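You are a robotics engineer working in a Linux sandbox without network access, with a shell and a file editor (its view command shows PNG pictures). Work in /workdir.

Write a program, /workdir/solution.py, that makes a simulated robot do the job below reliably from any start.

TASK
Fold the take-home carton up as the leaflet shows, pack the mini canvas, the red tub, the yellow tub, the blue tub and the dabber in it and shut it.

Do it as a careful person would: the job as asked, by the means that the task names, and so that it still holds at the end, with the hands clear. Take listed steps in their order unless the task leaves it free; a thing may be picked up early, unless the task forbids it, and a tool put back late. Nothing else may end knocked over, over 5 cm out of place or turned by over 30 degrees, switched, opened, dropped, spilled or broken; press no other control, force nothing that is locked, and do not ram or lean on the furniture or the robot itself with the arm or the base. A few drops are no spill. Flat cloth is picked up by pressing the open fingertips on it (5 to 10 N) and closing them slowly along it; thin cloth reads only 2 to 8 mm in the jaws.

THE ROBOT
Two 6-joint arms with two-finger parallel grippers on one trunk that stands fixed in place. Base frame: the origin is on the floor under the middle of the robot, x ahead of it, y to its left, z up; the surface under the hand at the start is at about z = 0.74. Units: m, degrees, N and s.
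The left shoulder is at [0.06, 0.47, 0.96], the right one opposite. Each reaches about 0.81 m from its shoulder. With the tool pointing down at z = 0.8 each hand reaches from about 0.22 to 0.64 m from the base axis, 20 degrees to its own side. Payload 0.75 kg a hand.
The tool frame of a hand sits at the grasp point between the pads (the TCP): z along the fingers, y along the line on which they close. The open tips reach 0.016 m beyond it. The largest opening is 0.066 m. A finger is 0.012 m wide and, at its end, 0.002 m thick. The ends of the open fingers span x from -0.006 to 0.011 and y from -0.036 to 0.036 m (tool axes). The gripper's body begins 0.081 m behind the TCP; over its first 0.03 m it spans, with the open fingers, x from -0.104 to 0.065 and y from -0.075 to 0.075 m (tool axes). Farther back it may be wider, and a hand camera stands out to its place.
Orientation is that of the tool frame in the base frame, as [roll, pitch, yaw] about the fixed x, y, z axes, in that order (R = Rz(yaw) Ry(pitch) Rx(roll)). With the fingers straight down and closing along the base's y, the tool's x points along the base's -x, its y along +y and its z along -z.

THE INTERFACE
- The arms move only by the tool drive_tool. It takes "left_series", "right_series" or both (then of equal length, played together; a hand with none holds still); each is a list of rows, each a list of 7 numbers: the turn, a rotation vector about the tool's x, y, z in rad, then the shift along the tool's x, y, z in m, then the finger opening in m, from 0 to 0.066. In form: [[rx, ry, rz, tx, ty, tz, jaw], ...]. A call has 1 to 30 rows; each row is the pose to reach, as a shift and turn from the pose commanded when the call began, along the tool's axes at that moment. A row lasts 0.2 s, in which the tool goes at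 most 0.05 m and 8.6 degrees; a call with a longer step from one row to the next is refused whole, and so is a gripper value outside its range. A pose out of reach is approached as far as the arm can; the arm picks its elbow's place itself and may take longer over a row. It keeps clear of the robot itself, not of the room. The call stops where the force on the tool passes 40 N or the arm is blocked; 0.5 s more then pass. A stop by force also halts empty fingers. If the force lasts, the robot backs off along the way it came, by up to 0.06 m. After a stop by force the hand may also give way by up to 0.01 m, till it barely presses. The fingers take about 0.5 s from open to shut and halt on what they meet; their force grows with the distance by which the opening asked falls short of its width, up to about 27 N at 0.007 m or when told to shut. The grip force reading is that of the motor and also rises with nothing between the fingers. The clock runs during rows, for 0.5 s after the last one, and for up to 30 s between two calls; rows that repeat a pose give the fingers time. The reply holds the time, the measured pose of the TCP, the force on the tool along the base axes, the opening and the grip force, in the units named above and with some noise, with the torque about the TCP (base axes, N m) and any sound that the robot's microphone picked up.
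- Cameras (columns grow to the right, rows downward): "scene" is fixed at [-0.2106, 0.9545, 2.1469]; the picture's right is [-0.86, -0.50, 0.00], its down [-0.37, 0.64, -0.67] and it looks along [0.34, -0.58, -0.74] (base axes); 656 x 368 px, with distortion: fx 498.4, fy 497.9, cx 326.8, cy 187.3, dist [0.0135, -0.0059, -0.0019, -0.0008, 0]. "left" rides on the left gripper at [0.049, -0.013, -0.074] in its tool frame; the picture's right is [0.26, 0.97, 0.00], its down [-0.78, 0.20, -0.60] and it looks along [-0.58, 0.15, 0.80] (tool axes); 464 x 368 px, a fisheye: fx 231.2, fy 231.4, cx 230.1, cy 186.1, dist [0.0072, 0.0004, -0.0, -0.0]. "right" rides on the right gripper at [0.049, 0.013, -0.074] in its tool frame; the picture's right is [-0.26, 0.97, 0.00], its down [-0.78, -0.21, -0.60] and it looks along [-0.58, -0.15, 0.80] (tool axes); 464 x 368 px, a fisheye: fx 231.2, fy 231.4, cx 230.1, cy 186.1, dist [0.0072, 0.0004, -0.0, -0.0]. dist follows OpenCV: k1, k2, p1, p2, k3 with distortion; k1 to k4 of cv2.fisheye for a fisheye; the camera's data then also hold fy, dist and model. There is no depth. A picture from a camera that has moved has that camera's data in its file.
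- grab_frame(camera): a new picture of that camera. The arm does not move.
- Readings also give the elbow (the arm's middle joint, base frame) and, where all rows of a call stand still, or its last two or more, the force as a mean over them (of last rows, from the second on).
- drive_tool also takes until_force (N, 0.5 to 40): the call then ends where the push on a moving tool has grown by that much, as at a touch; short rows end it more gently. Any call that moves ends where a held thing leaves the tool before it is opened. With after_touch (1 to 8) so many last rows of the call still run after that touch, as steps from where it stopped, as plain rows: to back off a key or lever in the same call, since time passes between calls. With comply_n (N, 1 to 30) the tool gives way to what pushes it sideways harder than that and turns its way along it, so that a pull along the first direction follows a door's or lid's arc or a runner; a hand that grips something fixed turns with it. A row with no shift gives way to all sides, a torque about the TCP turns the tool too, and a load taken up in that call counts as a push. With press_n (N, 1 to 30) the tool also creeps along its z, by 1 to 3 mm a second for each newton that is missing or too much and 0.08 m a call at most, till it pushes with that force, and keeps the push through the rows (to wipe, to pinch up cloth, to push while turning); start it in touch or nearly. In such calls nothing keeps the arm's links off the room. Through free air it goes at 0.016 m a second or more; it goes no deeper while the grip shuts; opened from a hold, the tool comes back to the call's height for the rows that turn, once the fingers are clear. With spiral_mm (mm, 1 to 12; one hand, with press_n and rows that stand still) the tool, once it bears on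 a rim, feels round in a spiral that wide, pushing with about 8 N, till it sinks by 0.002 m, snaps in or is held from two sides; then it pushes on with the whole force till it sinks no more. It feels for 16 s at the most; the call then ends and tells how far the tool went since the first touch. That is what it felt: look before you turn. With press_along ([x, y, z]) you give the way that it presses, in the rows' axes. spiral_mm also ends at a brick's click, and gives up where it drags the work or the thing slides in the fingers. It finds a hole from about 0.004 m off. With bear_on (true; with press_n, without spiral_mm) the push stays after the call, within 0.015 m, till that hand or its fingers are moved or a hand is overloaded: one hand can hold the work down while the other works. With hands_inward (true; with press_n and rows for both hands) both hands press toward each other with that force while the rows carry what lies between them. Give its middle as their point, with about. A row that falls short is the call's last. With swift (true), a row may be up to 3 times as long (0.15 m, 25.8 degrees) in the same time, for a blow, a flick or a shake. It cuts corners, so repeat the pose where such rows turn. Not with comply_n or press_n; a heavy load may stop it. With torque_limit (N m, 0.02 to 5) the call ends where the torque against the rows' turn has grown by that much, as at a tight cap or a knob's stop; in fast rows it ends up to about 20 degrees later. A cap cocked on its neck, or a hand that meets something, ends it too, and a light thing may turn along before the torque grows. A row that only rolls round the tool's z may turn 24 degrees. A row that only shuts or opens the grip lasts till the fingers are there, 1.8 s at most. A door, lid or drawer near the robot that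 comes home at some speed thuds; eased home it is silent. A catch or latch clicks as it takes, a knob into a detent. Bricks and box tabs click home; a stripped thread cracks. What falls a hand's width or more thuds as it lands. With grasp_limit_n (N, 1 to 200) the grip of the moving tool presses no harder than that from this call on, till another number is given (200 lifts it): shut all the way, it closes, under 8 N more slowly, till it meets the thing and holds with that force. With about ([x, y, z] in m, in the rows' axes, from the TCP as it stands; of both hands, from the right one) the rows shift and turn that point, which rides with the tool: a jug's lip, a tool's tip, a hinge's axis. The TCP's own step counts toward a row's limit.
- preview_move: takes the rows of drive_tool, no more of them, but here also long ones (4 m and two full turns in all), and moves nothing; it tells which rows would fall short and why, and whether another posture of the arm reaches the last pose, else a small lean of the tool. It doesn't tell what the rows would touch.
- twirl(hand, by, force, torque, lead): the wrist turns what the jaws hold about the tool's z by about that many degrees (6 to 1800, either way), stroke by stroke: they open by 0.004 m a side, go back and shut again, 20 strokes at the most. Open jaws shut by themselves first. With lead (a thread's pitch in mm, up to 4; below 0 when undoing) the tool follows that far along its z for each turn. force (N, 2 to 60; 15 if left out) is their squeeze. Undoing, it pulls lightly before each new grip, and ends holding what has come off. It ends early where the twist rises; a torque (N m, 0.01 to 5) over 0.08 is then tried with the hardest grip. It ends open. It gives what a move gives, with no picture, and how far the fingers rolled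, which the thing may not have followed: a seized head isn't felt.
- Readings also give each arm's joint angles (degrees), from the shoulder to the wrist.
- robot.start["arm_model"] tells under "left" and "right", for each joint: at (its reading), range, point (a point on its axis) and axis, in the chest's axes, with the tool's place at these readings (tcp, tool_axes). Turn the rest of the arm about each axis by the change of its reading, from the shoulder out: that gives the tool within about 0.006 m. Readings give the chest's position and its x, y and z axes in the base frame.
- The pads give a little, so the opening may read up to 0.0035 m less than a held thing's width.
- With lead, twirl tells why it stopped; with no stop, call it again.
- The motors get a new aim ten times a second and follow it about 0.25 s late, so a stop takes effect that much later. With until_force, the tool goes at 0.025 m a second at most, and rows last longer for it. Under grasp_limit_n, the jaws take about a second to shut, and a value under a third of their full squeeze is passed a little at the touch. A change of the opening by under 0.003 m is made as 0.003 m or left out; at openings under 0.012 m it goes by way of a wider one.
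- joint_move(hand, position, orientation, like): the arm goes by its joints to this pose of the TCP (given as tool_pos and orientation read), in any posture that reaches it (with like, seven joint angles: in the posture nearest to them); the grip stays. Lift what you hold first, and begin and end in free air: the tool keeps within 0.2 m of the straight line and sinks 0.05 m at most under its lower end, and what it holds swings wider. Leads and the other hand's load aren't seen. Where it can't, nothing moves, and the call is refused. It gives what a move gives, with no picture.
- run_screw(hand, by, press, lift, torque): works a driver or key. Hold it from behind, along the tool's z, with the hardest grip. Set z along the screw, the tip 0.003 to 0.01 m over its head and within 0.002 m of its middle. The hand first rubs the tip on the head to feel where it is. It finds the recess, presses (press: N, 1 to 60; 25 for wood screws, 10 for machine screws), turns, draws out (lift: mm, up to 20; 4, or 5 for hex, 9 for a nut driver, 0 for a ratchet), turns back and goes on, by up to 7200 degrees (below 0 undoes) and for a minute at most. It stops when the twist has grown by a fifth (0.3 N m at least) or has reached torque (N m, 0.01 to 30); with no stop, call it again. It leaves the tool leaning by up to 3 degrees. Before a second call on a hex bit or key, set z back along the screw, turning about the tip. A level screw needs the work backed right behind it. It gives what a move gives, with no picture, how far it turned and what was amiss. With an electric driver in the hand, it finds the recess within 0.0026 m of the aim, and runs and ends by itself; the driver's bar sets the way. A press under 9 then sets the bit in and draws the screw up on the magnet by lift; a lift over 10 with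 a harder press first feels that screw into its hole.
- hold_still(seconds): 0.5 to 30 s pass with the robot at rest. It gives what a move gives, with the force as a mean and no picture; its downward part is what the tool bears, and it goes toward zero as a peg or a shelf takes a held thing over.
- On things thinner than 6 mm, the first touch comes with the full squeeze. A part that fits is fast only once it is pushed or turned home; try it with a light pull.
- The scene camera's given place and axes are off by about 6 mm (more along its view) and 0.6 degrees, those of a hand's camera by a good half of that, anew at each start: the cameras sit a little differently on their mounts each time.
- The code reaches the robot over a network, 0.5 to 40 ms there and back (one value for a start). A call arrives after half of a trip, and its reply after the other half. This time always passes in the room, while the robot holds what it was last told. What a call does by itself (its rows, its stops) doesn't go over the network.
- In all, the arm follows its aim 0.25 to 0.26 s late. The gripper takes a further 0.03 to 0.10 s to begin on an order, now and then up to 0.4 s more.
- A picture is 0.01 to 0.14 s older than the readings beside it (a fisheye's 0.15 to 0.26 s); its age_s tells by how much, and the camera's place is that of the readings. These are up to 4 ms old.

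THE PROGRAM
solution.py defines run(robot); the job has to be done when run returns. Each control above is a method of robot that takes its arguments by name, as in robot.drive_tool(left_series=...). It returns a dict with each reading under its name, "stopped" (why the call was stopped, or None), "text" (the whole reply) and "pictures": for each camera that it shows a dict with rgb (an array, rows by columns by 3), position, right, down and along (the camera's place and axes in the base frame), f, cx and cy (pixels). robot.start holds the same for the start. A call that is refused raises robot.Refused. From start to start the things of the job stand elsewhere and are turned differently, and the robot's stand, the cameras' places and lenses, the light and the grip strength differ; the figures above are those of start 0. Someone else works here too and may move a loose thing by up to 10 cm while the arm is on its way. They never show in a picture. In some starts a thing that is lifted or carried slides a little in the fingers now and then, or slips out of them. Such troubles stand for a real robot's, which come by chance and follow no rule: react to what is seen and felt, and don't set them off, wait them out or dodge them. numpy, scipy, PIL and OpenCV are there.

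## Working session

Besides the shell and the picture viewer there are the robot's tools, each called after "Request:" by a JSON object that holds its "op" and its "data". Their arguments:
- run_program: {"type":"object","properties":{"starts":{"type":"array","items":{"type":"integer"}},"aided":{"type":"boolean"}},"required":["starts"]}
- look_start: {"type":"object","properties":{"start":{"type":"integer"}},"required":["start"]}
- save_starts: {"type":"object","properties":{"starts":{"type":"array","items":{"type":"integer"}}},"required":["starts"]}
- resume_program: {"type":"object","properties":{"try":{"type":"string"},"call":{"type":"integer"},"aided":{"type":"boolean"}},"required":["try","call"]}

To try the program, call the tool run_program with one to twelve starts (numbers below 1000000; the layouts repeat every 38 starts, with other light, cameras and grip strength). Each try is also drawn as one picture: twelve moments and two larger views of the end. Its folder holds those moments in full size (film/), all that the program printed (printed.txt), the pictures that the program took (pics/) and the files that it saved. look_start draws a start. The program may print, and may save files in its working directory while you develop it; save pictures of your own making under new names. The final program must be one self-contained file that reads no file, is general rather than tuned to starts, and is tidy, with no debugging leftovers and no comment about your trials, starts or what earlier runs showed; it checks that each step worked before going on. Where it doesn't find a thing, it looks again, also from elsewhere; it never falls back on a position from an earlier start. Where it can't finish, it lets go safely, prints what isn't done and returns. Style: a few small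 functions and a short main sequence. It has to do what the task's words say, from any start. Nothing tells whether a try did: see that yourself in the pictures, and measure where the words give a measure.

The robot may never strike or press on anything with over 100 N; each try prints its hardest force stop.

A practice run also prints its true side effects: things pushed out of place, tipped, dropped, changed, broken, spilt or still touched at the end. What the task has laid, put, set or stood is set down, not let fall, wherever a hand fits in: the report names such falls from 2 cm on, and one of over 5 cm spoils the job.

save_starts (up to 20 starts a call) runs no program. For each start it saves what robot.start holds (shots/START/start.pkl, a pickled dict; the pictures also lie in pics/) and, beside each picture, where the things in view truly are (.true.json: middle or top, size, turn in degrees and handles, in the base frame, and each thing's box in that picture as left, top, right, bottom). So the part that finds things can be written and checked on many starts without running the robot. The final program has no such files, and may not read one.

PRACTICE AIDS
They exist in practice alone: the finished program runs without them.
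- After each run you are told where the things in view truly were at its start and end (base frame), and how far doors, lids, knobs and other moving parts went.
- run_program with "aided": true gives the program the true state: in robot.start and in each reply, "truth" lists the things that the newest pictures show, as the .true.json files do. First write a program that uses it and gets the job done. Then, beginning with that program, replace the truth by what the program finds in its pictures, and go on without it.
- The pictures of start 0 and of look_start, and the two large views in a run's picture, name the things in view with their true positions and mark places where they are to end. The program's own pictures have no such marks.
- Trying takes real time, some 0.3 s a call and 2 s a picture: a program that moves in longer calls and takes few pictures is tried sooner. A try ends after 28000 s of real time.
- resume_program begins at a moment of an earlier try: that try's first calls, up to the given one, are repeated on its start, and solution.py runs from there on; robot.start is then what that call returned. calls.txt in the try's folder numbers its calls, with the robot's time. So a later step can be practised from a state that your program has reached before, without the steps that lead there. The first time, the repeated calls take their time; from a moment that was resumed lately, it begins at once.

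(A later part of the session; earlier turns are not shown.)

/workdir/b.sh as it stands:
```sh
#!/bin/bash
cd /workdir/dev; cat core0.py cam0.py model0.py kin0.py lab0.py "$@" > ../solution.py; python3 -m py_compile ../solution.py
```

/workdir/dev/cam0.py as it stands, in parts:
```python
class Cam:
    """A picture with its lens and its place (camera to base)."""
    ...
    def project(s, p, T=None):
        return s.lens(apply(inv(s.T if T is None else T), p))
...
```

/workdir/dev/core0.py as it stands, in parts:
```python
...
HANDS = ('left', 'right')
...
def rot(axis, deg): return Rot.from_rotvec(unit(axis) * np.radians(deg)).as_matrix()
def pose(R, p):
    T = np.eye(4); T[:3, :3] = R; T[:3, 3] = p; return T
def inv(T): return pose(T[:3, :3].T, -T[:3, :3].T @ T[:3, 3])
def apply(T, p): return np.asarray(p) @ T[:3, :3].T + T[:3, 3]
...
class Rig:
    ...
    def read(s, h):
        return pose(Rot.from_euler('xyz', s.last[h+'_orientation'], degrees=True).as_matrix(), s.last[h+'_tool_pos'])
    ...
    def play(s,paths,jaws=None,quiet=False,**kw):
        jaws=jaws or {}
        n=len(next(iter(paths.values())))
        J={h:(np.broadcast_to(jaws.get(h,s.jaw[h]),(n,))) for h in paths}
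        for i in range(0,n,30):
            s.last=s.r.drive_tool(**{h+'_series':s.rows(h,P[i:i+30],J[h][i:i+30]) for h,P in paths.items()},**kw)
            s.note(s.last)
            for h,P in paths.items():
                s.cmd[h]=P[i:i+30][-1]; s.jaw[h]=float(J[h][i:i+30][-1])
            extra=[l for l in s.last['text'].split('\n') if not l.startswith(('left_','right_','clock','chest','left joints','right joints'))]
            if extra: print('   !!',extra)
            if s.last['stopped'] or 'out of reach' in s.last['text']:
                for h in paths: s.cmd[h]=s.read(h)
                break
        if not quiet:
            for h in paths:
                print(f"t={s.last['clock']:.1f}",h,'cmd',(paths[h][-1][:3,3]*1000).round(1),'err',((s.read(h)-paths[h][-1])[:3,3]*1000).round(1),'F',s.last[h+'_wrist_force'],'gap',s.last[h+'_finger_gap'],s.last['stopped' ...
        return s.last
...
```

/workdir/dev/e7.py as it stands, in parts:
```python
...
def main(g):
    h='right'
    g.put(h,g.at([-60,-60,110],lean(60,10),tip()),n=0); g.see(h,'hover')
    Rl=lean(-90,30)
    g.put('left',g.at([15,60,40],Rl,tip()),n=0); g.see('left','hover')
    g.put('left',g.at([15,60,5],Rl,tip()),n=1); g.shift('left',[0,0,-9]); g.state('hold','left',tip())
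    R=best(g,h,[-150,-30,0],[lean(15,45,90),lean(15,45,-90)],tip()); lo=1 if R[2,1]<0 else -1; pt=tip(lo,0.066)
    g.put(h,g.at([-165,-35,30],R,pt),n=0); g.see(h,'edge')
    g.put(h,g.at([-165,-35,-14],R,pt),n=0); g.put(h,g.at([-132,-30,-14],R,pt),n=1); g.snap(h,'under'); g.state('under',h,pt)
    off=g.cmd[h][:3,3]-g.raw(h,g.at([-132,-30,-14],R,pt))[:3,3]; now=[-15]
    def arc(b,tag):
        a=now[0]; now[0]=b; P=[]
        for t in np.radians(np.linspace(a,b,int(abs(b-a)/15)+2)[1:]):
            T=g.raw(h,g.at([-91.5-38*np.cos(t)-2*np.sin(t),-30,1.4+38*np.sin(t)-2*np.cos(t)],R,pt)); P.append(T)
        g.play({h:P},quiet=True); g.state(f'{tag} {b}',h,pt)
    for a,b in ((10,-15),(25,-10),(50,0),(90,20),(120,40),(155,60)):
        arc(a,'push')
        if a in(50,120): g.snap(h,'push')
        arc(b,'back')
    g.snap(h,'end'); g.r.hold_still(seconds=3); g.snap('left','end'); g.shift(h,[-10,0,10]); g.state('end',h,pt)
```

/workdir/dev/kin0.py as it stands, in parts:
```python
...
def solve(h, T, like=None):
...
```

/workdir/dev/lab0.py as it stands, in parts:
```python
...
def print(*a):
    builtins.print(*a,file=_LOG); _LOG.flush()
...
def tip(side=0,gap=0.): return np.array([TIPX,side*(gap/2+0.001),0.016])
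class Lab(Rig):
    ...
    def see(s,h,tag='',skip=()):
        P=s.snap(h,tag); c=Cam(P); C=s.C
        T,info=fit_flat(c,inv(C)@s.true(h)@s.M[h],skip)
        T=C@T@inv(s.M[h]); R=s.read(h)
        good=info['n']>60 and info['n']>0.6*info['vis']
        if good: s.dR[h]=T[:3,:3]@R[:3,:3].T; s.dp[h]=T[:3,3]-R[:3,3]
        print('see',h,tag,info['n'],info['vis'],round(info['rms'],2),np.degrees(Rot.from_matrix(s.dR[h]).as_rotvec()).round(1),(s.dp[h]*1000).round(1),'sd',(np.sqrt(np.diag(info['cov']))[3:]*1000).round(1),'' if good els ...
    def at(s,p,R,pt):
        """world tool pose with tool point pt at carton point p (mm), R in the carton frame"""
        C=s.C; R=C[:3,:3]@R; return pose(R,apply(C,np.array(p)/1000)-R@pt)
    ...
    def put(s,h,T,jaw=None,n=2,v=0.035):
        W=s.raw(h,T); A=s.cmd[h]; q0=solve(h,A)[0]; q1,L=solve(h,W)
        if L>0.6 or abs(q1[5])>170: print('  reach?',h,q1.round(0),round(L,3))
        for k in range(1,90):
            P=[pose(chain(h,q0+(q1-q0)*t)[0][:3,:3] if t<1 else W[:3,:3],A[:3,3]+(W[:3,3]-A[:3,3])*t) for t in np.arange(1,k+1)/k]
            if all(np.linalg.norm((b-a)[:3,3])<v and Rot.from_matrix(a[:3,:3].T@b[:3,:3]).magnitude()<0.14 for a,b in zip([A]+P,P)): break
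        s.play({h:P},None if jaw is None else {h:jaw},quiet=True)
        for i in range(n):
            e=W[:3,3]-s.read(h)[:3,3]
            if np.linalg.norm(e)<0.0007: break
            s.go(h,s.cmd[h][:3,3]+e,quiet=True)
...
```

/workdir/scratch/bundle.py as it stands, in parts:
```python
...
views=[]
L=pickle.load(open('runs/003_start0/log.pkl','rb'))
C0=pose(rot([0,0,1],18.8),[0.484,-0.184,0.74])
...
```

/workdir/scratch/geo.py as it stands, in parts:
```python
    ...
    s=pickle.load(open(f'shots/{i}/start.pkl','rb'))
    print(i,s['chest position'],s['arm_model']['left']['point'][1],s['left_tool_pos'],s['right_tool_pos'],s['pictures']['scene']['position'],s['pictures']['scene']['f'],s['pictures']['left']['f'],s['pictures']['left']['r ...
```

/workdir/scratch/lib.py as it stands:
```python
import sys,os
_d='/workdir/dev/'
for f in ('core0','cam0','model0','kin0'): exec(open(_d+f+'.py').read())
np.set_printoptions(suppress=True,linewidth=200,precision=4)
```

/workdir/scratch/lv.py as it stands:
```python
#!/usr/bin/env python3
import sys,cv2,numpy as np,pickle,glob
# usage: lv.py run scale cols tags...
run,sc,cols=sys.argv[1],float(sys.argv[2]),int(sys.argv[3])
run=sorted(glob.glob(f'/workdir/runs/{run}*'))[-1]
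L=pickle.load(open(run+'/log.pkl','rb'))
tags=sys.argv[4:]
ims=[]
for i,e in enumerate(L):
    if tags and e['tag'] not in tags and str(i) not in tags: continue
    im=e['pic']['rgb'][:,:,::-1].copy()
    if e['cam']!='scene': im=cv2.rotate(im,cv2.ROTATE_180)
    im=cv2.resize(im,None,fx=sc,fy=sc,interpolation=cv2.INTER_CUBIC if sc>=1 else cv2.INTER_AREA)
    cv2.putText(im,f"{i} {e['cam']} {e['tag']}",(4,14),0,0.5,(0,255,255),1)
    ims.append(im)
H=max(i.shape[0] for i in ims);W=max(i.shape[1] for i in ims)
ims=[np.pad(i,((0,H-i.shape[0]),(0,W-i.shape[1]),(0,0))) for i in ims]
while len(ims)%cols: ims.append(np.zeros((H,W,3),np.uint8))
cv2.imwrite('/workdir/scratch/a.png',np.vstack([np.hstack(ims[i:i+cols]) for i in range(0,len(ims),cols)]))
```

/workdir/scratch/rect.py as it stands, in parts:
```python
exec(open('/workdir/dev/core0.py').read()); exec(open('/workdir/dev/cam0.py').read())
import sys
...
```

```bash
cd /workdir; for r in runs/014*; do echo $r; cut -c1-170 $r/log.txt | tail -n +3 | head -14; done; python3 scratch/lv.py 014_start3 1 3 0 1 2 3 4 5
```

```text
runs/014_start3
see right hover 218 221 0.29 [-0.3  1.3  1.3] [ 0.6 -2.   6.6] sd [1.2 0.9 1.1] 
  reach? left [-43.  78.  11. -25.  73.  57.] 0.615
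   !! ['left hand out of reach, approached as far as the arm can: row 13 (row 13: joint 2 at its end (1 is at the shoulder); short by 0.024 m and 8.0 degrees)', 'stops so
see left hover 146 157 0.41 [ 4.6 -1.4  0.4] [-3.8 -1.4 -9.6] sd [1.  0.7 0.3] 
  reach? left [-41.  81.  11. -31.  70.  61.] 0.612
   !! ['left hand out of reach, approached as far as the arm can: row 2 (row 2: joint 2 at its end (1 is at the shoulder); short by 0.012 m and 2.0 degrees)', 'stops so f
   !! ['left hand out of reach, approached as far as the arm can: row 3 (row 3: joint 2 at its end (1 is at the shoulder); short by 0.024 m and 0.0 degrees)', 'stops so f
   !! ['stops so far: 3, the hardest at 40 N']
#7 hold t=8.8 tip [13.6 54.7 69. ] F [ 7. -5. -2.] {} [0.48, -0.109, 0.741] -6.0 0 
   !! ['stops so far: 3, the hardest at 40 N']
see right edge 267 277 0.28 [-2.8  0.7  0.3] [ 3.8 -8.8  1.1] sd [0.3 1.3 0.7] 
   !! ['stops so far: 3, the hardest at 40 N']
   !! ['stops so far: 3, the hardest at 40 N']
   !! ['stops so far: 3, the hardest at 40 N']
runs/014_start41
see right hover 223 227 0.29 [-0.4  1.   1.6] [-0.8 -0.5  7.1] sd [1.2 0.8 1.1] 
  reach? left [-43.  78.  11. -25.  73.  57.] 0.615
   !! ['left hand out of reach, approached as far as the arm can: row 13 (row 13: joint 2 at its end (1 is at the shoulder); short by 0.024 m and 7.0 degrees)', 'stops so
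see left hover 151 154 0.29 [ 5.2 -1.   0.3] [-5.4  0.  -9.1] sd [1.  0.7 0.2] 
  reach? left [-41.  81.  11. -31.  69.  62.] 0.612
   !! ['left hand out of reach, approached as far as the arm can: row 2 (row 2: joint 2 at its end (1 is at the shoulder); short by 0.016 m and 2.0 degrees)', 'stops so f
   !! ['left hand out of reach, approached as far as the arm can: row 3 (row 3: joint 2 at its end (1 is at the shoulder); short by 0.022 m and 0.0 degrees)', 'stops so f
   !! ['stops so far: 2, the hardest at 40 N']
#7 hold t=9.2 tip [16.1 54.4 54.8] F [-21.  15.  10.] {} [0.48, -0.109, 0.741] -6.0 0 
   !! ['stops so far: 2, the hardest at 40 N']
see right edge 261 269 0.28 [-2.5  0.7 -0.3] [ 4.7 -8.1  0.7] sd [0.3 1.9 0.9] 
   !! ['stops so far: 2, the hardest at 40 N']
   !! ['stops so far: 2, the hardest at 40 N']
   !! ['stops so far: 2, the hardest at 40 N']
runs/014_start79
see right hover 224 225 0.29 [0.1 0.8 2.6] [-1.7  2.   5. ] sd [1.  0.9 1. ] 
  reach? left [-43.  78.  11. -25.  73.  57.] 0.615
   !! ['left hand out of reach, approached as far as the arm can: row 14 (row 14: joint 2 at its end (1 is at the shoulder); short by 0.026 m and 6.0 degrees)', 'stops so
see left hover 144 150 0.38 [ 4.7 -1.2 -0.1] [-4.2 -0.7 -9.6] sd [0.9 0.6 0.2] 
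  reach? left [-41.  81.  11. -30.  69.  61.] 0.611
   !! ['left hand out of reach, approached as far as the arm can: row 1 (row 1: joint 2 at its end (1 is at the shoulder); short by 0.009 m and 1.0 degrees)', 'stops so f
   !! ['left hand out of reach, approached as far as the arm can: row 3 (row 3: joint 2 at its end (1 is at the shoulder); short by 0.02 m and 0.0 degrees)', 'stops so fa
   !! ['stops so far: 2, the hardest at 40 N']
#7 hold t=9.2 tip [13.2 53.8 44.8] F [-13.  10.  10.] {} [0.48, -0.109, 0.741] -6.0 0 
   !! ['stops so far: 2, the hardest at 40 N']
see right edge 216 221 0.25 [-2.6  0.6  0.2] [ 5.  -6.8  0.6] sd [0.4 2.8 1.4] 
   !! ['stops so far: 2, the hardest at 40 N']
   !! ['stops so far: 2, the hardest at 40 N']
   !! ['stops so far: 2, the hardest at 40 N']
```

View /workdir/scratch/a.png

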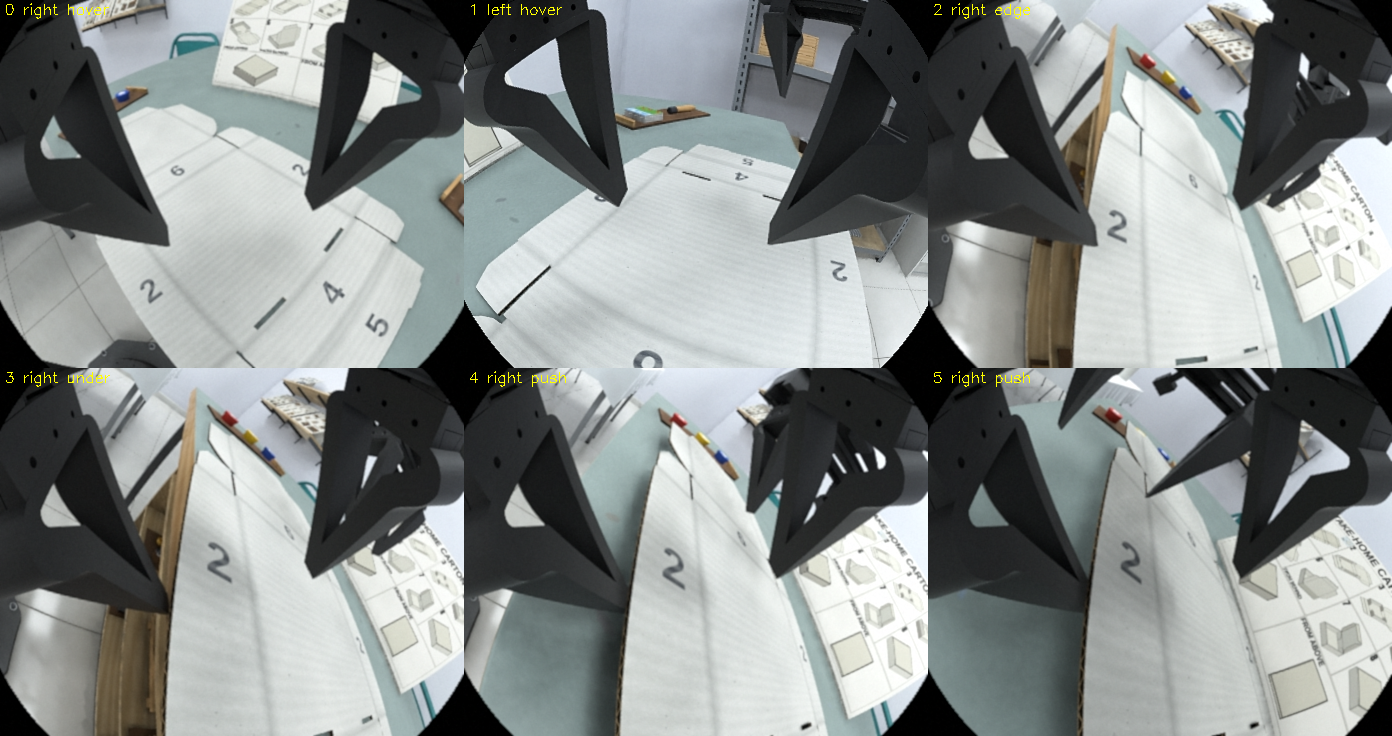

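```bash
cd /workdir; cat > scratch/t.py <<'E'
exec(open('/workdir/scratch/lib.py').read())
S=pickle.load(open('shots/3/start.pkl','rb'))
for h in HANDS:
    m=S['arm_model'][h]
    print(h,[ (j['at'],j['range']) for j in (m['joints'] if 'joints' in m else m)] if True else m)
def lean(az,tilt,roll=0): return rot(Z,az)@rot(Y,-tilt)@np.diag([-1.,1,-1])@rot(Z,roll)
for tilt in (30,35,40,45):
  for az in(-90,-70,-50): 
    q,L=solve('left',pose(lean(az,tilt),[0.50,-0.05,0.755])); print(tilt,az,q.round(),round(L,3))
for tilt in (0,10,20,30,45):
  print(tilt,[ (r,int(solve('left',pose(lean(-45,tilt),[0.06+r*.707,0.47-r*.707,0.755]))[0][1])) for r in (.5,.55,.58,.6,.62,.65,.68,.7,.72)])
E
python3 scratch/t.py; grep -h "!!" runs/014_start3/log.txt | head -4; python3 scratch/lv.py 003 2 2 10 11 12 14
```

```text
   !! ['left hand out of reach, approached as far as the arm can: row 13 (row 13: joint 2 at its end (1 is at the shoulder); short by 0.024 m and 8.0 degrees)', 'stops so far: 1, the hardest at 40 N', 'stopped in row 13 (left hand): the force on the tool passed its limit at 40 N (the readings are from after the stop); the commanded pose is now the measured one']
   !! ['left hand out of reach, approached as far as the arm can: row 2 (row 2: joint 2 at its end (1 is at the shoulder); short by 0.012 m and 2.0 degrees)', 'stops so far: 2, the hardest at 40 N', 'stopped in row 3 (left hand): the force on the tool passed its limit at 40 N (the readings are from after the stop); the commanded pose is now the measured one']
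   !! ['left hand out of reach, approached as far as the arm can: row 3 (row 3: joint 2 at its end (1 is at the shoulder); short by 0.024 m and 0.0 degrees)', 'stops so far: 3, the hardest at 40 N', 'stopped in row 3 (left hand): the force on the tool passed its limit at 40 N (the readings are from after the stop); the commanded pose is now the measured one']
   !! ['stops so far: 3, the hardest at 40 N']Traceback (most recent call last):
  File "/workdir/scratch/t.py", line 5, in <module>
    print(h,[ (j['at'],j['range']) for j in (m['joints'] if 'joints' in m else m)] if True else m)
               ~^^^^^^
TypeError: string indices must be integers, not 'str'
```

View /workdir/scratch/a.png

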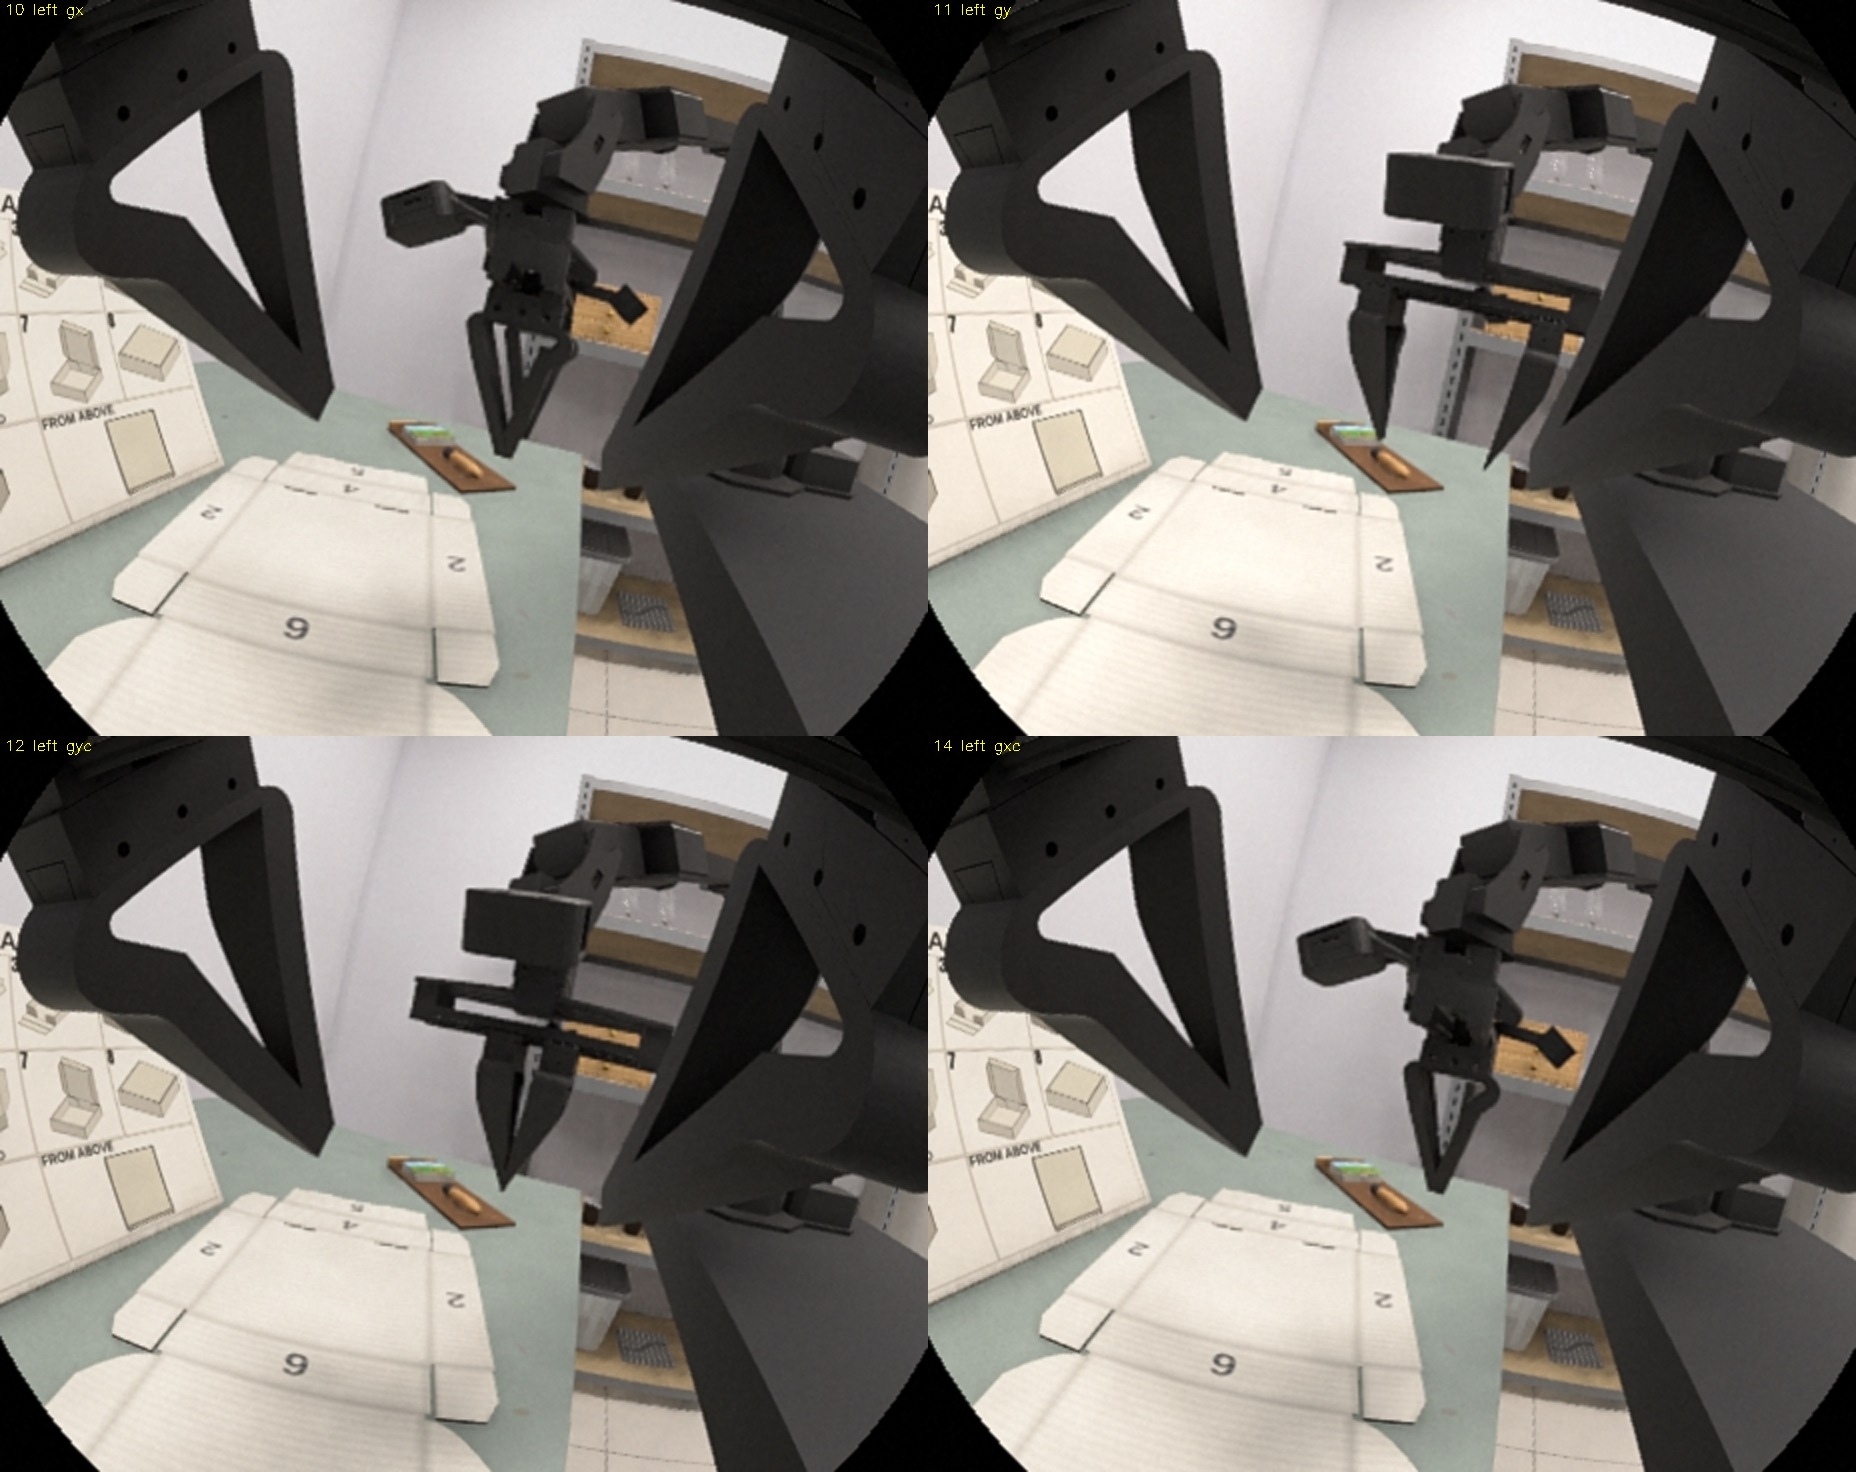

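```bash
cd /workdir; cat > scratch/t.py <<'E'
exec(open('/workdir/scratch/lib.py').read())
S=pickle.load(open('shots/3/start.pkl','rb'))
m=S['arm_model']['right']; print({k:v for k,v in m.items() if k in('range','at')})
print(S['arm_model']['left']['range'])
def lean(az,tilt,roll=0): return rot(Z,az)@rot(Y,-tilt)@np.diag([-1.,1,-1])@rot(Z,roll)
for tilt in (30,35,40,45):
  for az in(-90,-70,-50): 
    q,L=solve('left',pose(lean(az,tilt),[0.50,-0.05,0.755])); print(tilt,az,q.round(),round(L,3))
for tilt in (0,10,20,30,45):
  print(tilt,[ (r,int(solve('left',pose(lean(-45,tilt),[0.06+r*.707,0.47-r*.707,0.755]))[0][1])) for r in (.5,.55,.58,.6,.62,.65,.68,.7,.72)])
L=pickle.load(open('runs/003_start0/log.pkl','rb'))
ims=[]
for i in (10,11):
    e=L[i]; c=Cam(e['pic']); r=e['read']; T=pose(Rot.from_euler('xyz',r['right_orientation'],degrees=True).as_matrix(),r['right_tool_pos'])
    # view re-projected on the tool's plane that faces the camera
    z=np.arange(-260,30,.4)/1000; a=np.arange(-130,130,.4)/1000
    Zg,A=np.meshgrid(z,a,indexing='ij'); cam=apply(inv(T),c.T[:3,3]); print('cam in tool',cam)
    P=np.stack([A,0*A,Zg],-1) if i==10 else np.stack([0*A,A,Zg],-1)
    uv=c.project(apply(T,P)).astype(np.float32); im=cv2.remap(c.rgb,uv[...,0],uv[...,1],cv2.INTER_CUBIC)
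    im=(255*(im/255.)**.6).astype(np.uint8)
    for k in range(-250,30,50): im[int((k+260)/.4),::3]=(255,0,0); cv2.putText(im,str(k),(0,int((k+260)/.4)),0,.5,(255,0,0))
    for k in range(-100,130,50): im[::3,int((k+130)/.4)]=(255,0,0); cv2.putText(im,str(k),(int((k+130)/.4),12),0,.5,(255,0,0))
    ims.append(im)
cv2.imwrite('scratch/a.png',np.hstack(ims)[...,::-1])
E
python3 scratch/t.py
```

```text
{'at': [35.07, 12.57, 0.0, 88.91, -0.04, 79.77, 34.74], 'range': [[-175.0, 175.0], [-104.0, 70.0], [0.0, 0.0], [2.0, 178.0], [-175.0, 175.0], [-105.0, 126.0], [-175.0, 175.0]]}
[[-175.0, 175.0], [-104.0, 70.0], [0.0, 0.0], [2.0, 178.0], [-175.0, 175.0], [-105.0, 126.0], [-175.0, 175.0]]
30 -90 [-44.  82.  11. -23.  67.  52.] 0.609
30 -70 [-46.  69.  38. -16.  47.  32.] 0.589
30 -50 [-50.  66.  43.  -0.  41.   0.] 0.582
35 -90 [-43.  75.  28. -30.  56.  60.] 0.6
35 -70 [-46.  65.  47. -23.  37.  39.] 0.577
35 -50 [-50.  63.  52.  -0.  30.   1.] 0.568
40 -90 [-42.  71.  37. -39.  50.  68.] 0.591
40 -70 [-45.  63.  54. -33.  30.  48.] 0.565
40 -50 [-50.  61.  59.  -1.  21.   1.] 0.555
45 -90 [-41.  70.  42. -48.  46.  77.] 0.584
45 -70 [-45.  62.  59. -47.  24.  63.] 0.555
45 -50 [-50.  60.  64.  -1.  12.   1.] 0.544
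0 [(0.5, 45), (0.55, 54), (0.58, 62), (0.6, 71), (0.62, 79), (0.65, 79), (0.68, 79), (0.7, 79), (0.72, 79)]
10 [(0.5, 40), (0.55, 48), (0.58, 53), (0.6, 58), (0.62, 64), (0.65, 79), (0.68, 79), (0.7, 79), (0.72, 79)]
20 [(0.5, 37), (0.55, 43), (0.58, 48), (0.6, 52), (0.62, 56), (0.65, 64), (0.68, 80), (0.7, 80), (0.72, 80)]
30 [(0.5, 35), (0.55, 41), (0.58, 45), (0.6, 48), (0.62, 51), (0.65, 57), (0.68, 65), (0.7, 74), (0.72, 81)]
45 [(0.5, 36), (0.55, 41), (0.58, 44), (0.6, 46), (0.62, 49), (0.65, 53), (0.68, 59), (0.7, 63), (0.72, 69)]
cam in tool [ 0.0272  0.2704 -0.0643]
cam in tool [-0.2686  0.032  -0.0647]
```

View /workdir/scratch/a.png

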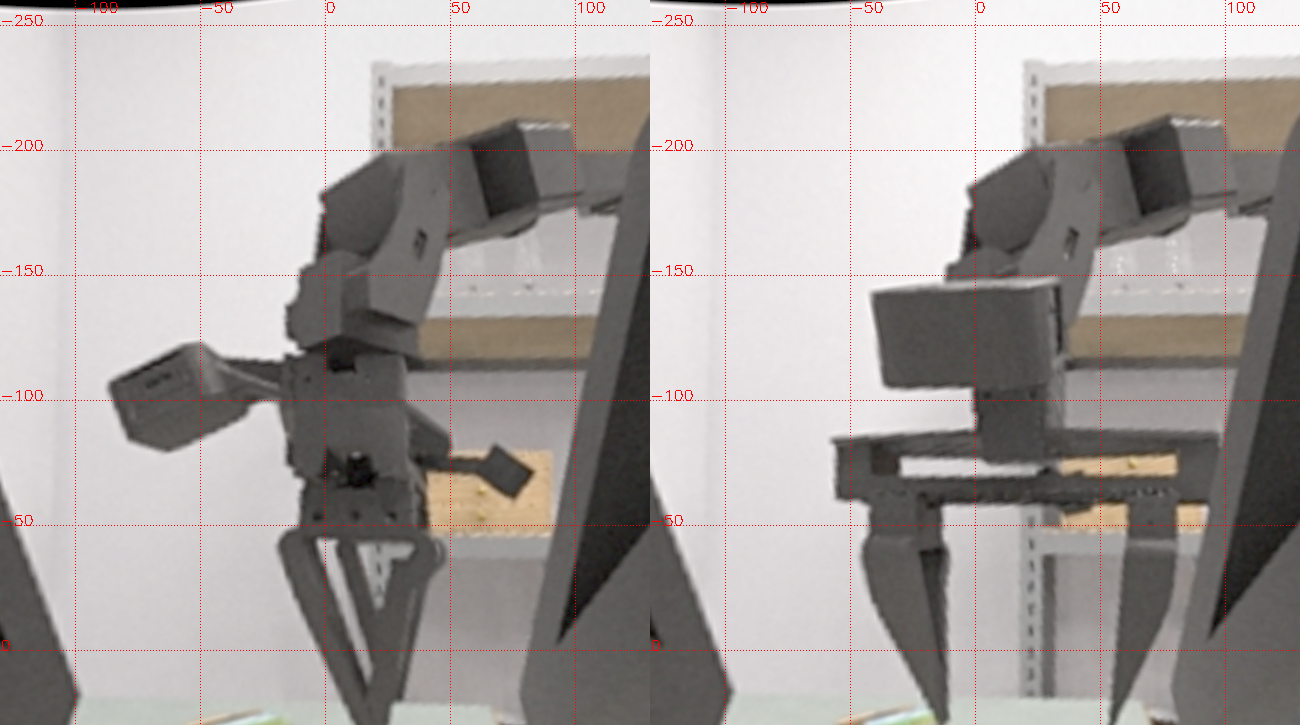

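```bash
cd /workdir; python3 - <<'E'
s=open('dev/e7.py').read()
s=s.replace("g.put(h,g.at([-60,-60,110],lean(60,10),tip()),n=0); g.see(h,'hover')\n    ","")
s=s.replace("Rl=lean(-90,30)","Rl=lean(-60,38)").replace("[15,60,","[10,50,")
open('dev/e7.py','w').write(s)
s=open('dev/core0.py').read()
s=s.replace("'left joints','right joints'","'stops so far'")
open('dev/core0.py','w').write(s)
s=open('dev/lab0.py').read()
s=s.replace("if L>0.6 or abs(q1[5])>170","if q1[1]>67 or abs(q1[5])>170")
open('dev/lab0.py','w').write(s)
E
./b.sh e7.py
```

```text
(no output)
```

Request:
{"op": "run_program", "data": {"starts": [3,41], "aided": true}}

```text
start 3: the program ran to its end; ended at 28 s after 25 calls; force stops 0; side effects: th box is still touched; th box left side is still touched; picture: runs/015_start3/film.png
truly, at the start (base frame, m): take-home carton middle [0.48, -0.109, 0.741], turned -6.0 degrees; mini canvas middle [0.686, -0.398, 0.754], turned -26.0 degrees; take-home carton inside top [0.48, -0.108, 0.743], turned -6.0 degrees; red tub middle [0.441, 0.325, 0.756], turned -79.0 degrees; yellow tub middle [0.511, 0.338, 0.756], turned -39.0 degrees; blue tub middle [0.582, 0.352, 0.756], turned 1.0 degrees; dabber middle [0.632, -0.499, 0.754], turned 64.0 degrees; take-home carton left lid wing middle [0.401, 0.14, 0.741], turned to 0.0 degrees (shut 90.0, open 0.0); take-home carton left front ear middle [0.351, -0.218, 0.741], turned to -0.0 degrees (shut 90.0, open 0.0); take-home carton front wall middle [0.466, -0.229, 0.741], turned to -0.0 degrees (shut 90.0, open 0.0); take-home carton wall top middle [0.463, -0.257, 0.741], turned to -0.0 degrees (shut 90.0, open 0.0); take-home carton left back ear middle [0.378, 0.023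, 0.741], turned to 0.0 degrees (shut 90.0, open 0.0); take-home carton inner wall middle [0.46, -0.283, 0.741], turned to 0.0 degrees (shut 90.0, open 0.0); take-home carton left side middle [0.365, -0.097, 0.741], turned to -0.0 degrees (shut 90.0, open 0.0); take-home carton lid middle [0.506, 0.126, 0.741], turned to 0.0 degrees (shut 90.0, open 0.0); take-home carton back wall middle [0.493, 0.011, 0.741], turned to -0.0 degrees (shut 90.0, open 0.0)
truly, at the end (base frame, m): take-home carton middle [0.556, -0.055, 0.742], turned 26.0 degrees; mini canvas middle [0.686, -0.398, 0.754], turned -26.0 degrees; take-home carton inside top [0.556, -0.054, 0.743], turned 26.0 degrees; blue tub middle [0.58, 0.358, 0.756], turned -3.0 degrees; dabber middle [0.632, -0.499, 0.754], turned 64.0 degrees; take-home carton left side middle [0.46, -0.103, 0.76], turned to 48.7 degrees (shut 90.0, open 0.0); take-home carton back wall middle [0.503, 0.053, 0.741], turned to 0.0 degrees (shut 90.0, open 0.0); take-home carton left front ear middle [0.514, -0.213, 0.76], turned to 0.0 degrees (shut 90.0, open 0.0); take-home carton left back ear middle [0.407, 0.005, 0.76], turned to 0.0 degrees (shut 90.0, open 0.0); take-home carton front wall middle [0.609, -0.164, 0.742], turned to 0.0 degrees (shut 90.0, open 0.0); take-home carton right side middle [0.66, -0.005, 0.742], turned to 0.1 degrees (shut 90.0, open 0.0); take-home carton wall top middle [0.621, -0.188, 0.742], turned to -0.0 degrees (shut 90.0, open 0.0); take-home carton right back ear middle [0.607, 0.103, 0.742], turned to 0.6 degrees (shut 90.0, open 0.0); take-home carton inner wall middle [0.633, -0.213, 0.742], turned to 0.0 degrees (shut 90.0, open 0.0); take-home carton right front ear middle [0.714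, -0.115, 0.742], turned to 0.0 degrees (shut 90.0, open 0.0); take-home carton lid middle [0.453, 0.157, 0.742], turned to -0.0 degrees (shut 90.0, open 0.0)
truly, parts that move: take-home carton left lid wing turns from 90 (shut) to 0 (open) degrees: 0 at the start, 0 to 0 on the way, 0 at the end; take-home carton left front ear turns from 90 (shut) to 0 (open) degrees: -0 at the start, -0 to -0 on the way, 0 at the end; take-home carton front wall turns from 90 (shut) to 0 (open) degrees: -0 at the start, -0 to -0 on the way, 0 at the end; take-home carton wall top turns from 90 (shut) to 0 (open) degrees: -0 at the start, -0 to -0 on the way, -0 at the end; take-home carton left back ear turns from 90 (shut) to 0 (open) degrees: 0 at the start, 0 to 0 on the way, 0 at the end; take-home carton inner wall turns from 90 (shut) to 0 (open) degrees: 0 at the start, 0 to 0 on the way, 0 at the end; take-home carton left side turns from 90 (shut) to 0 (open) degrees: -0 at the start, -0 to 60.8 on the way, 48.7 at the end; take-home carton lid turns from 90 (shut) to 0 (open) degrees: 0 at the start, 0 to 0 on the way, -0 at the end

start 41: the program ran to its end; ended at 28 s after 25 calls; force stops 0; side effects: th box is still touched; th box left side is still touched; picture: runs/015_start41/film.png
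truly, at the start (base frame, m): take-home carton middle [0.48, -0.109, 0.741], turned -6.0 degrees; mini canvas middle [0.686, -0.398, 0.754], turned -26.0 degrees; take-home carton inside top [0.48, -0.108, 0.743], turned -6.0 degrees; red tub middle [0.441, 0.325, 0.756], turned -79.0 degrees; yellow tub middle [0.511, 0.338, 0.756], turned -39.0 degrees; blue tub middle [0.582, 0.352, 0.756], turned 1.0 degrees; dabber middle [0.632, -0.499, 0.754], turned 64.0 degrees; take-home carton left front ear middle [0.351, -0.218, 0.741], turned to -0.0 degrees (shut 90.0, open 0.0); take-home carton left lid wing middle [0.401, 0.14, 0.741], turned to 0.0 degrees (shut 90.0, open 0.0); take-home carton front wall middle [0.466, -0.229, 0.741], turned to -0.0 degrees (shut 90.0, open 0.0); take-home carton wall top middle [0.463, -0.257, 0.741], turned to -0.0 degrees (shut 90.0, open 0.0); take-home carton left side middle [0.365, -0.097, 0.741], turned to -0.0 degrees (shut 90.0, open 0.0); take-home carton inner wall middle [0.46, -0.283, 0.741], turned to 0.0 degrees (shut 90.0, open 0.0); take-home carton left back ear middle [0.378, 0.023, 0.741], turned to 0.0 degrees (shut 90.0, open 0.0); take-home carton lid middle [0.506, 0.126, 0.741], turned to 0.0 degrees (shut 90.0, open 0.0); take-home carton right front ear middle [0.581, -0.244, 0.741], turned to -0.0 degrees (shut 90.0, open 0.0)
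truly, at the end (base frame, m): take-home carton middle [0.559, -0.064, 0.741], turned 22.0 degrees; mini canvas middle [0.686, -0.398, 0.754], turned -26.0 degrees; take-home carton inside top [0.559, -0.063, 0.743], turned 22.0 degrees; red tub middle [0.439, 0.332, 0.756], turned -81.0 degrees; yellow tub middle [0.51, 0.343, 0.756], turned -41.0 degrees; blue tub middle [0.581, 0.355, 0.756], turned -1.0 degrees; dabber middle [0.632, -0.499, 0.754], turned 64.0 degrees; take-home carton left side middle [0.475, -0.099, 0.766], turned to 89.9 degrees (shut 90.0, open 0.0); take-home carton back wall middle [0.513, 0.047, 0.742], turned to 0.0 degrees (shut 90.0, open 0.0); take-home carton left back ear middle [0.429, 0.012, 0.765], turned to 0.0 degrees (shut 90.0, open 0.0); take-home carton left front ear middle [0.522, -0.212, 0.766], turned to 0.0 degrees (shut 90.0, open 0.0); take-home carton right side middle [0.666, -0.02, 0.742], turned to 0.2 degrees (shut 90.0, open 0.0); take-home carton front wall middle [0.606, -0.176, 0.741], turned to 0.0 degrees (shut 90.0, open 0.0); take-home carton right back ear middle [0.62, 0.091, 0.742], turned to 0.5 degrees (shut 90.0, open 0.0); take-home carton wall top middle [0.616, -0.201, 0.742], turned to -0.0 degrees (shut 90.0, open 0.0); take-home carton inner wall middle [0.626, -0.226, 0.742], turned to -0.0 degrees (shut 90.0, open 0.0)
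truly, parts that move: take-home carton left front ear turns from 90 (shut) to 0 (open) degrees: -0 at the start, -0 to -0 on the way, 0 at the end; take-home carton left lid wing turns from 90 (shut) to 0 (open) degrees: 0 at the start, 0 to 0 on the way, 0 at the end; take-home carton front wall turns from 90 (shut) to 0 (open) degrees: -0 at the start, -0 to -0 on the way, 0 at the end; take-home carton wall top turns from 90 (shut) to 0 (open) degrees: -0 at the start, -0 to -0 on the way, -0 at the end; take-home carton left side turns from 90 (shut) to 0 (open) degrees: -0 at the start, -0 to 89.9 on the way, 89.9 at the end; take-home carton inner wall turns from 90 (shut) to 0 (open) degrees: 0 at the start, 0 to 0 on the way, -0 at the end; take-home carton left back ear turns from 90 (shut) to 0 (open) degrees: 0 at the start, 0 to 0 on the way, 0 at the end; take-home carton lid turns from 90 (shut) to 0 (open) degrees: 0 at the start, 0 to 0 on the way, -0 at the end
```

```bash
cd /workdir; for r in runs/015*; do echo $r; cut -c1-170 $r/log.txt | tail -n +3 | head -24; done; python3 scratch/lv.py 015_start3 1 3
```

```text
runs/015_start3
   !! ["left joints allow a turn about the tool's z of: [140.0, -210.0]"]
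see left hover 125 127 0.33 [ 3.8  0.2 -1. ] [-6.2 -1.1 -4.7] sd [1.6 1.2 0.5] 
   !! ["left joints allow a turn about the tool's z of: [130.0, -210.0]"]
   !! ["left joints allow a turn about the tool's z of: [130.0, -220.0]"]
   !! ["left joints allow a turn about the tool's z of: [130.0, -220.0]"]
#5 hold t=5.1 tip [11.7 46.  10.5] F [-9.  7. 13.] {} [0.48, -0.11, 0.741] -6.0 0 
   !! ["right joints allow a turn about the tool's z of: [130.0, -30.0]"]
see right edge 208 212 0.27 [-2.3  0.  -0.8] [ 3.9 -7.8  1.7] sd [0.5 3.5 1.7] 
   !! ["right joints allow a turn about the tool's z of: [120.0, -20.0]"]
   !! ["right joints allow a turn about the tool's z of: [120.0, -230.0]"]
   !! ["right joints allow a turn about the tool's z of: [120.0, -230.0]"]
#11 under t=11.3 tip [-130.8  -30.6  -15. ] F [-2. -6.  4.] {} [0.481, -0.11, 0.741] -6.0 0 
   !! ["right joints allow a turn about the tool's z of: [120.0, -220.0]"]
#12 push 10 t=12.3 tip [-130.2  -30.9   -2.6] F [  1.   7. -10.] {'sideL': 8.4} [0.481, -0.11, 0.741] -6.0 0 
   !! ["right joints allow a turn about the tool's z of: [120.0, -220.0]"]
#13 back -15 t=13.2 tip [-130.5  -30.3   -8.4] F [-4. -6.  4.] {'sideL': 1.6} [0.482, -0.11, 0.741] -6.0 0 
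   !! ["right joints allow a turn about the tool's z of: [130.0, -220.0]"]
#14 push 25 t=14.3 tip [-129.8  -32.9    3.6] F [  1.   6. -13.] {'sideL': 14.4} [0.482, -0.11, 0.742] -6.0 0 
   !! ["right joints allow a turn about the tool's z of: [120.0, -220.0]"]
#15 back -10 t=15.4 tip [-131.6  -31.6   -5.8] F [-3. -4.  4.] {'sideL': 3.1} [0.484, -0.109, 0.741] -6.0 0 
   !! ["right joints allow a turn about the tool's z of: [130.0, -210.0]"]
#16 push 50 t=16.9 tip [-129.1  -35.2   13.4] F [ -4.  -0. -11.] {'sideL': 23.5, 'back': 0.6, 'bearR': 0.6} [0.486, -0.11, 0.743] -6.0 1 
   !! ["right joints allow a turn about the tool's z of: [120.0, -220.0]"]
#18 back 0 t=18.3 tip [-131.   -34.1    1.1] F [-3. -5.  4.] {'sideL': 11.0, 'bearR': 0.7} [0.488, -0.107, 0.741] -6.0 0 
runs/015_start41
   !! ["left joints allow a turn about the tool's z of: [140.0, -210.0]"]
see left hover 117 122 0.35 [ 4.2  0.4 -1. ] [-7.3 -0.3 -3.1] sd [1.8 1.4 0.6] 
   !! ["left joints allow a turn about the tool's z of: [130.0, -220.0]"]
   !! ["left joints allow a turn about the tool's z of: [130.0, -220.0]"]
   !! ["left joints allow a turn about the tool's z of: [130.0, -220.0]"]
#5 hold t=5.3 tip [ 8.8 45.9 12.1] F [-9.  6. 15.] {} [0.483, -0.112, 0.741] -6.0 0 
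   !! ["right joints allow a turn about the tool's z of: [130.0, -30.0]"]
see right edge 216 221 0.26 [-2.3 -0.   0.2] [ 1.7 -7.9  1.4] sd [0.6 3.7 1.9] 
   !! ["right joints allow a turn about the tool's z of: [120.0, -30.0]"]
   !! ["right joints allow a turn about the tool's z of: [120.0, -220.0]"]
   !! ["right joints allow a turn about the tool's z of: [120.0, -220.0]"]
#11 under t=11.6 tip [-130.7  -30.2  -14. ] F [-2. -6.  5.] {} [0.484, -0.112, 0.741] -6.0 0 
   !! ["right joints allow a turn about the tool's z of: [130.0, -220.0]"]
#12 push 10 t=12.5 tip [-131.   -30.6   -2.3] F [  2.   7. -11.] {'sideL': 9.3} [0.484, -0.112, 0.741] -6.0 0 
   !! ["right joints allow a turn about the tool's z of: [120.0, -220.0]"]
#13 back -15 t=13.4 tip [-132.3  -28.9   -7.9] F [-3. -4.  4.] {'sideL': 2.5} [0.486, -0.112, 0.741] -6.0 0 
   !! ["right joints allow a turn about the tool's z of: [130.0, -220.0]"]
#14 push 25 t=14.5 tip [-130.9  -31.5    4.5] F [  1.   7. -13.] {'sideL': 16.1} [0.486, -0.112, 0.742] -6.0 0 
   !! ["right joints allow a turn about the tool's z of: [120.0, -220.0]"]
#15 back -10 t=15.7 tip [-132.9  -31.2   -4.8] F [-3. -4.  4.] {'sideL': 5.4} [0.488, -0.111, 0.741] -6.0 0 
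   !! ["right joints allow a turn about the tool's z of: [130.0, -210.0]"]
#16 push 50 t=17.2 tip [-129.7  -33.3   13.3] F [ -4.   0. -11.] {'sideL': 24.6} [0.49, -0.111, 0.742] -5.0 0 
   !! ["right joints allow a turn about the tool's z of: [120.0, -220.0]"]
#18 back 0 t=18.5 tip [-132.   -31.3    1.8] F [-3. -2.  4.] {'sideL': 13.3} [0.493, -0.108, 0.741] -5.0 0 
```

View /workdir/scratch/a.png

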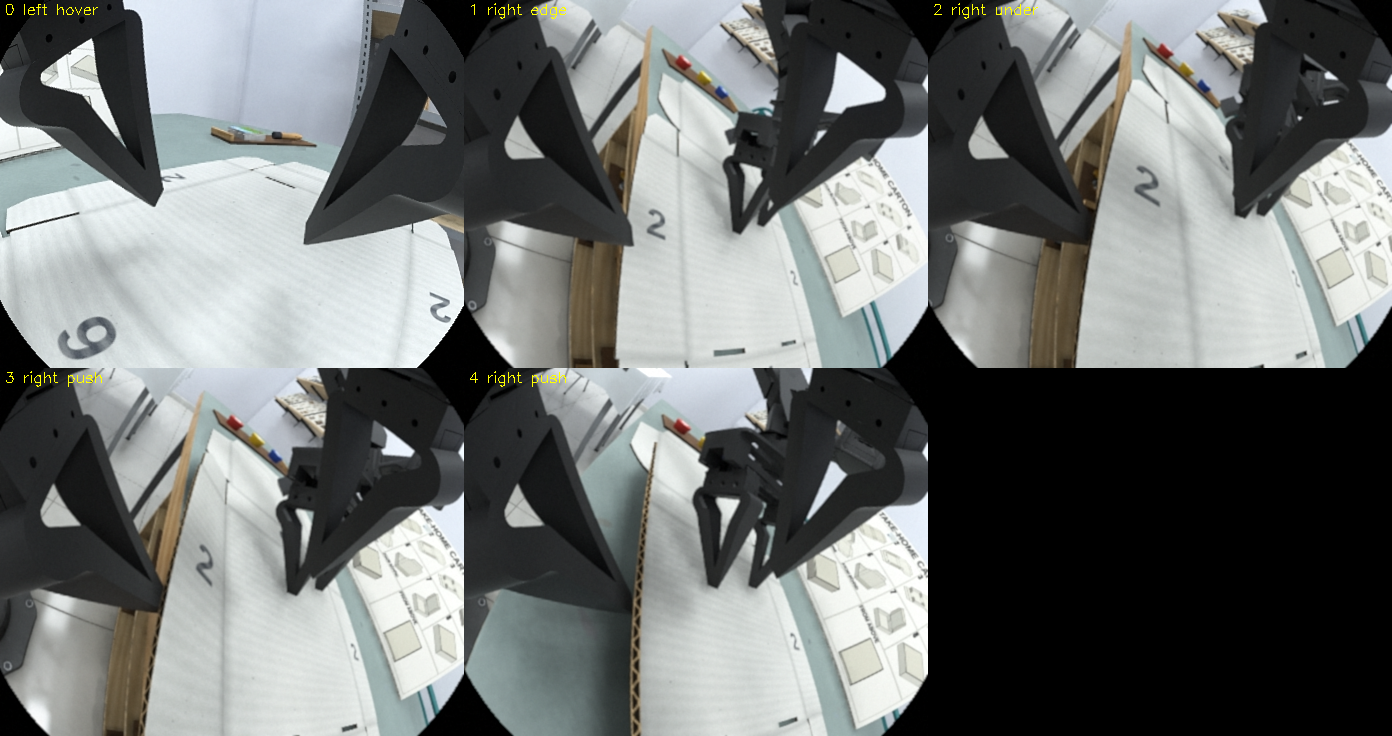

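```bash
cd /workdir; sed -i "s/'stops so far'/'stops so far','left joints','right joints'/" dev/core0.py; for r in runs/015*; do echo $r; grep '^#' $r/log.txt | tail -n +8 | cut -c1-150; done
```

```text
runs/015_start3
#18 back 0 t=18.3 tip [-131.   -34.1    1.1] F [-3. -5.  4.] {'sideL': 11.0, 'bearR': 0.7} [0.488, -0.107, 0.741] -6.0 0 
#19 push 90 t=20.2 tip [-122.2  -35.6   22.7] F [-6. -1. -9.] {'sideL': 39.0, 'bearR': 0.7} [0.502, -0.1, 0.742] -2.0 0 
#20 back 20 t=21.7 tip [-127.1  -31.2   15.9] F [0. 0. 2.] {'sideL': 29.1, 'bearR': 0.7} [0.506, -0.097, 0.741] -1.0 0 
#21 push 120 t=23.6 tip [-109.   -28.6   28. ] F [-12.  -8.   1.] {'sideL': 60.8, 'bearR': 0.7} [0.525, -0.086, 0.741] 7.0 0 
#23 back 40 t=25.4 tip [-128.9  -25.4   21. ] F [ 5.  4. -3.] {'sideL': 33.7, 'bearR': 0.7} [0.532, -0.081, 0.741] 12.0 0 
#24 push 155 t=27.5 tip [-105.9  -26.3   13.2] F [-12.  -2.   5.] {'sideL': 49.1, 'bearR': 0.6} [0.556, -0.055, 0.741] 26.0 0 
runs/015_start41
#18 back 0 t=18.5 tip [-132.   -31.3    1.8] F [-3. -2.  4.] {'sideL': 13.3} [0.493, -0.108, 0.741] -5.0 0 
#19 push 90 t=20.4 tip [-122.9  -34.4   22.5] F [ -5.  -1. -10.] {'sideL': 40.1} [0.507, -0.101, 0.742] -1.0 0 
#20 back 20 t=21.9 tip [-128.3  -30.8   16.5] F [1. 1. 1.] {'sideL': 30.4} [0.511, -0.098, 0.741] 0.0 0 
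#21 push 120 t=23.8 tip [-108.7  -29.3   29.1] F [-13.  -7.   3.] {'sideL': 64.6} [0.529, -0.086, 0.742] 8.0 0 
#23 back 40 t=25.6 tip [-130.7  -25.7   20.7] F [ 7.  4. -5.] {'sideL': 34.1} [0.537, -0.079, 0.741] 13.0 0 
#24 push 155 t=27.7 tip [-97.3 -16.7  16.6] F [-13.  -1.   6.] {'sideL': 89.9} [0.559, -0.064, 0.741] 22.0 0 
```

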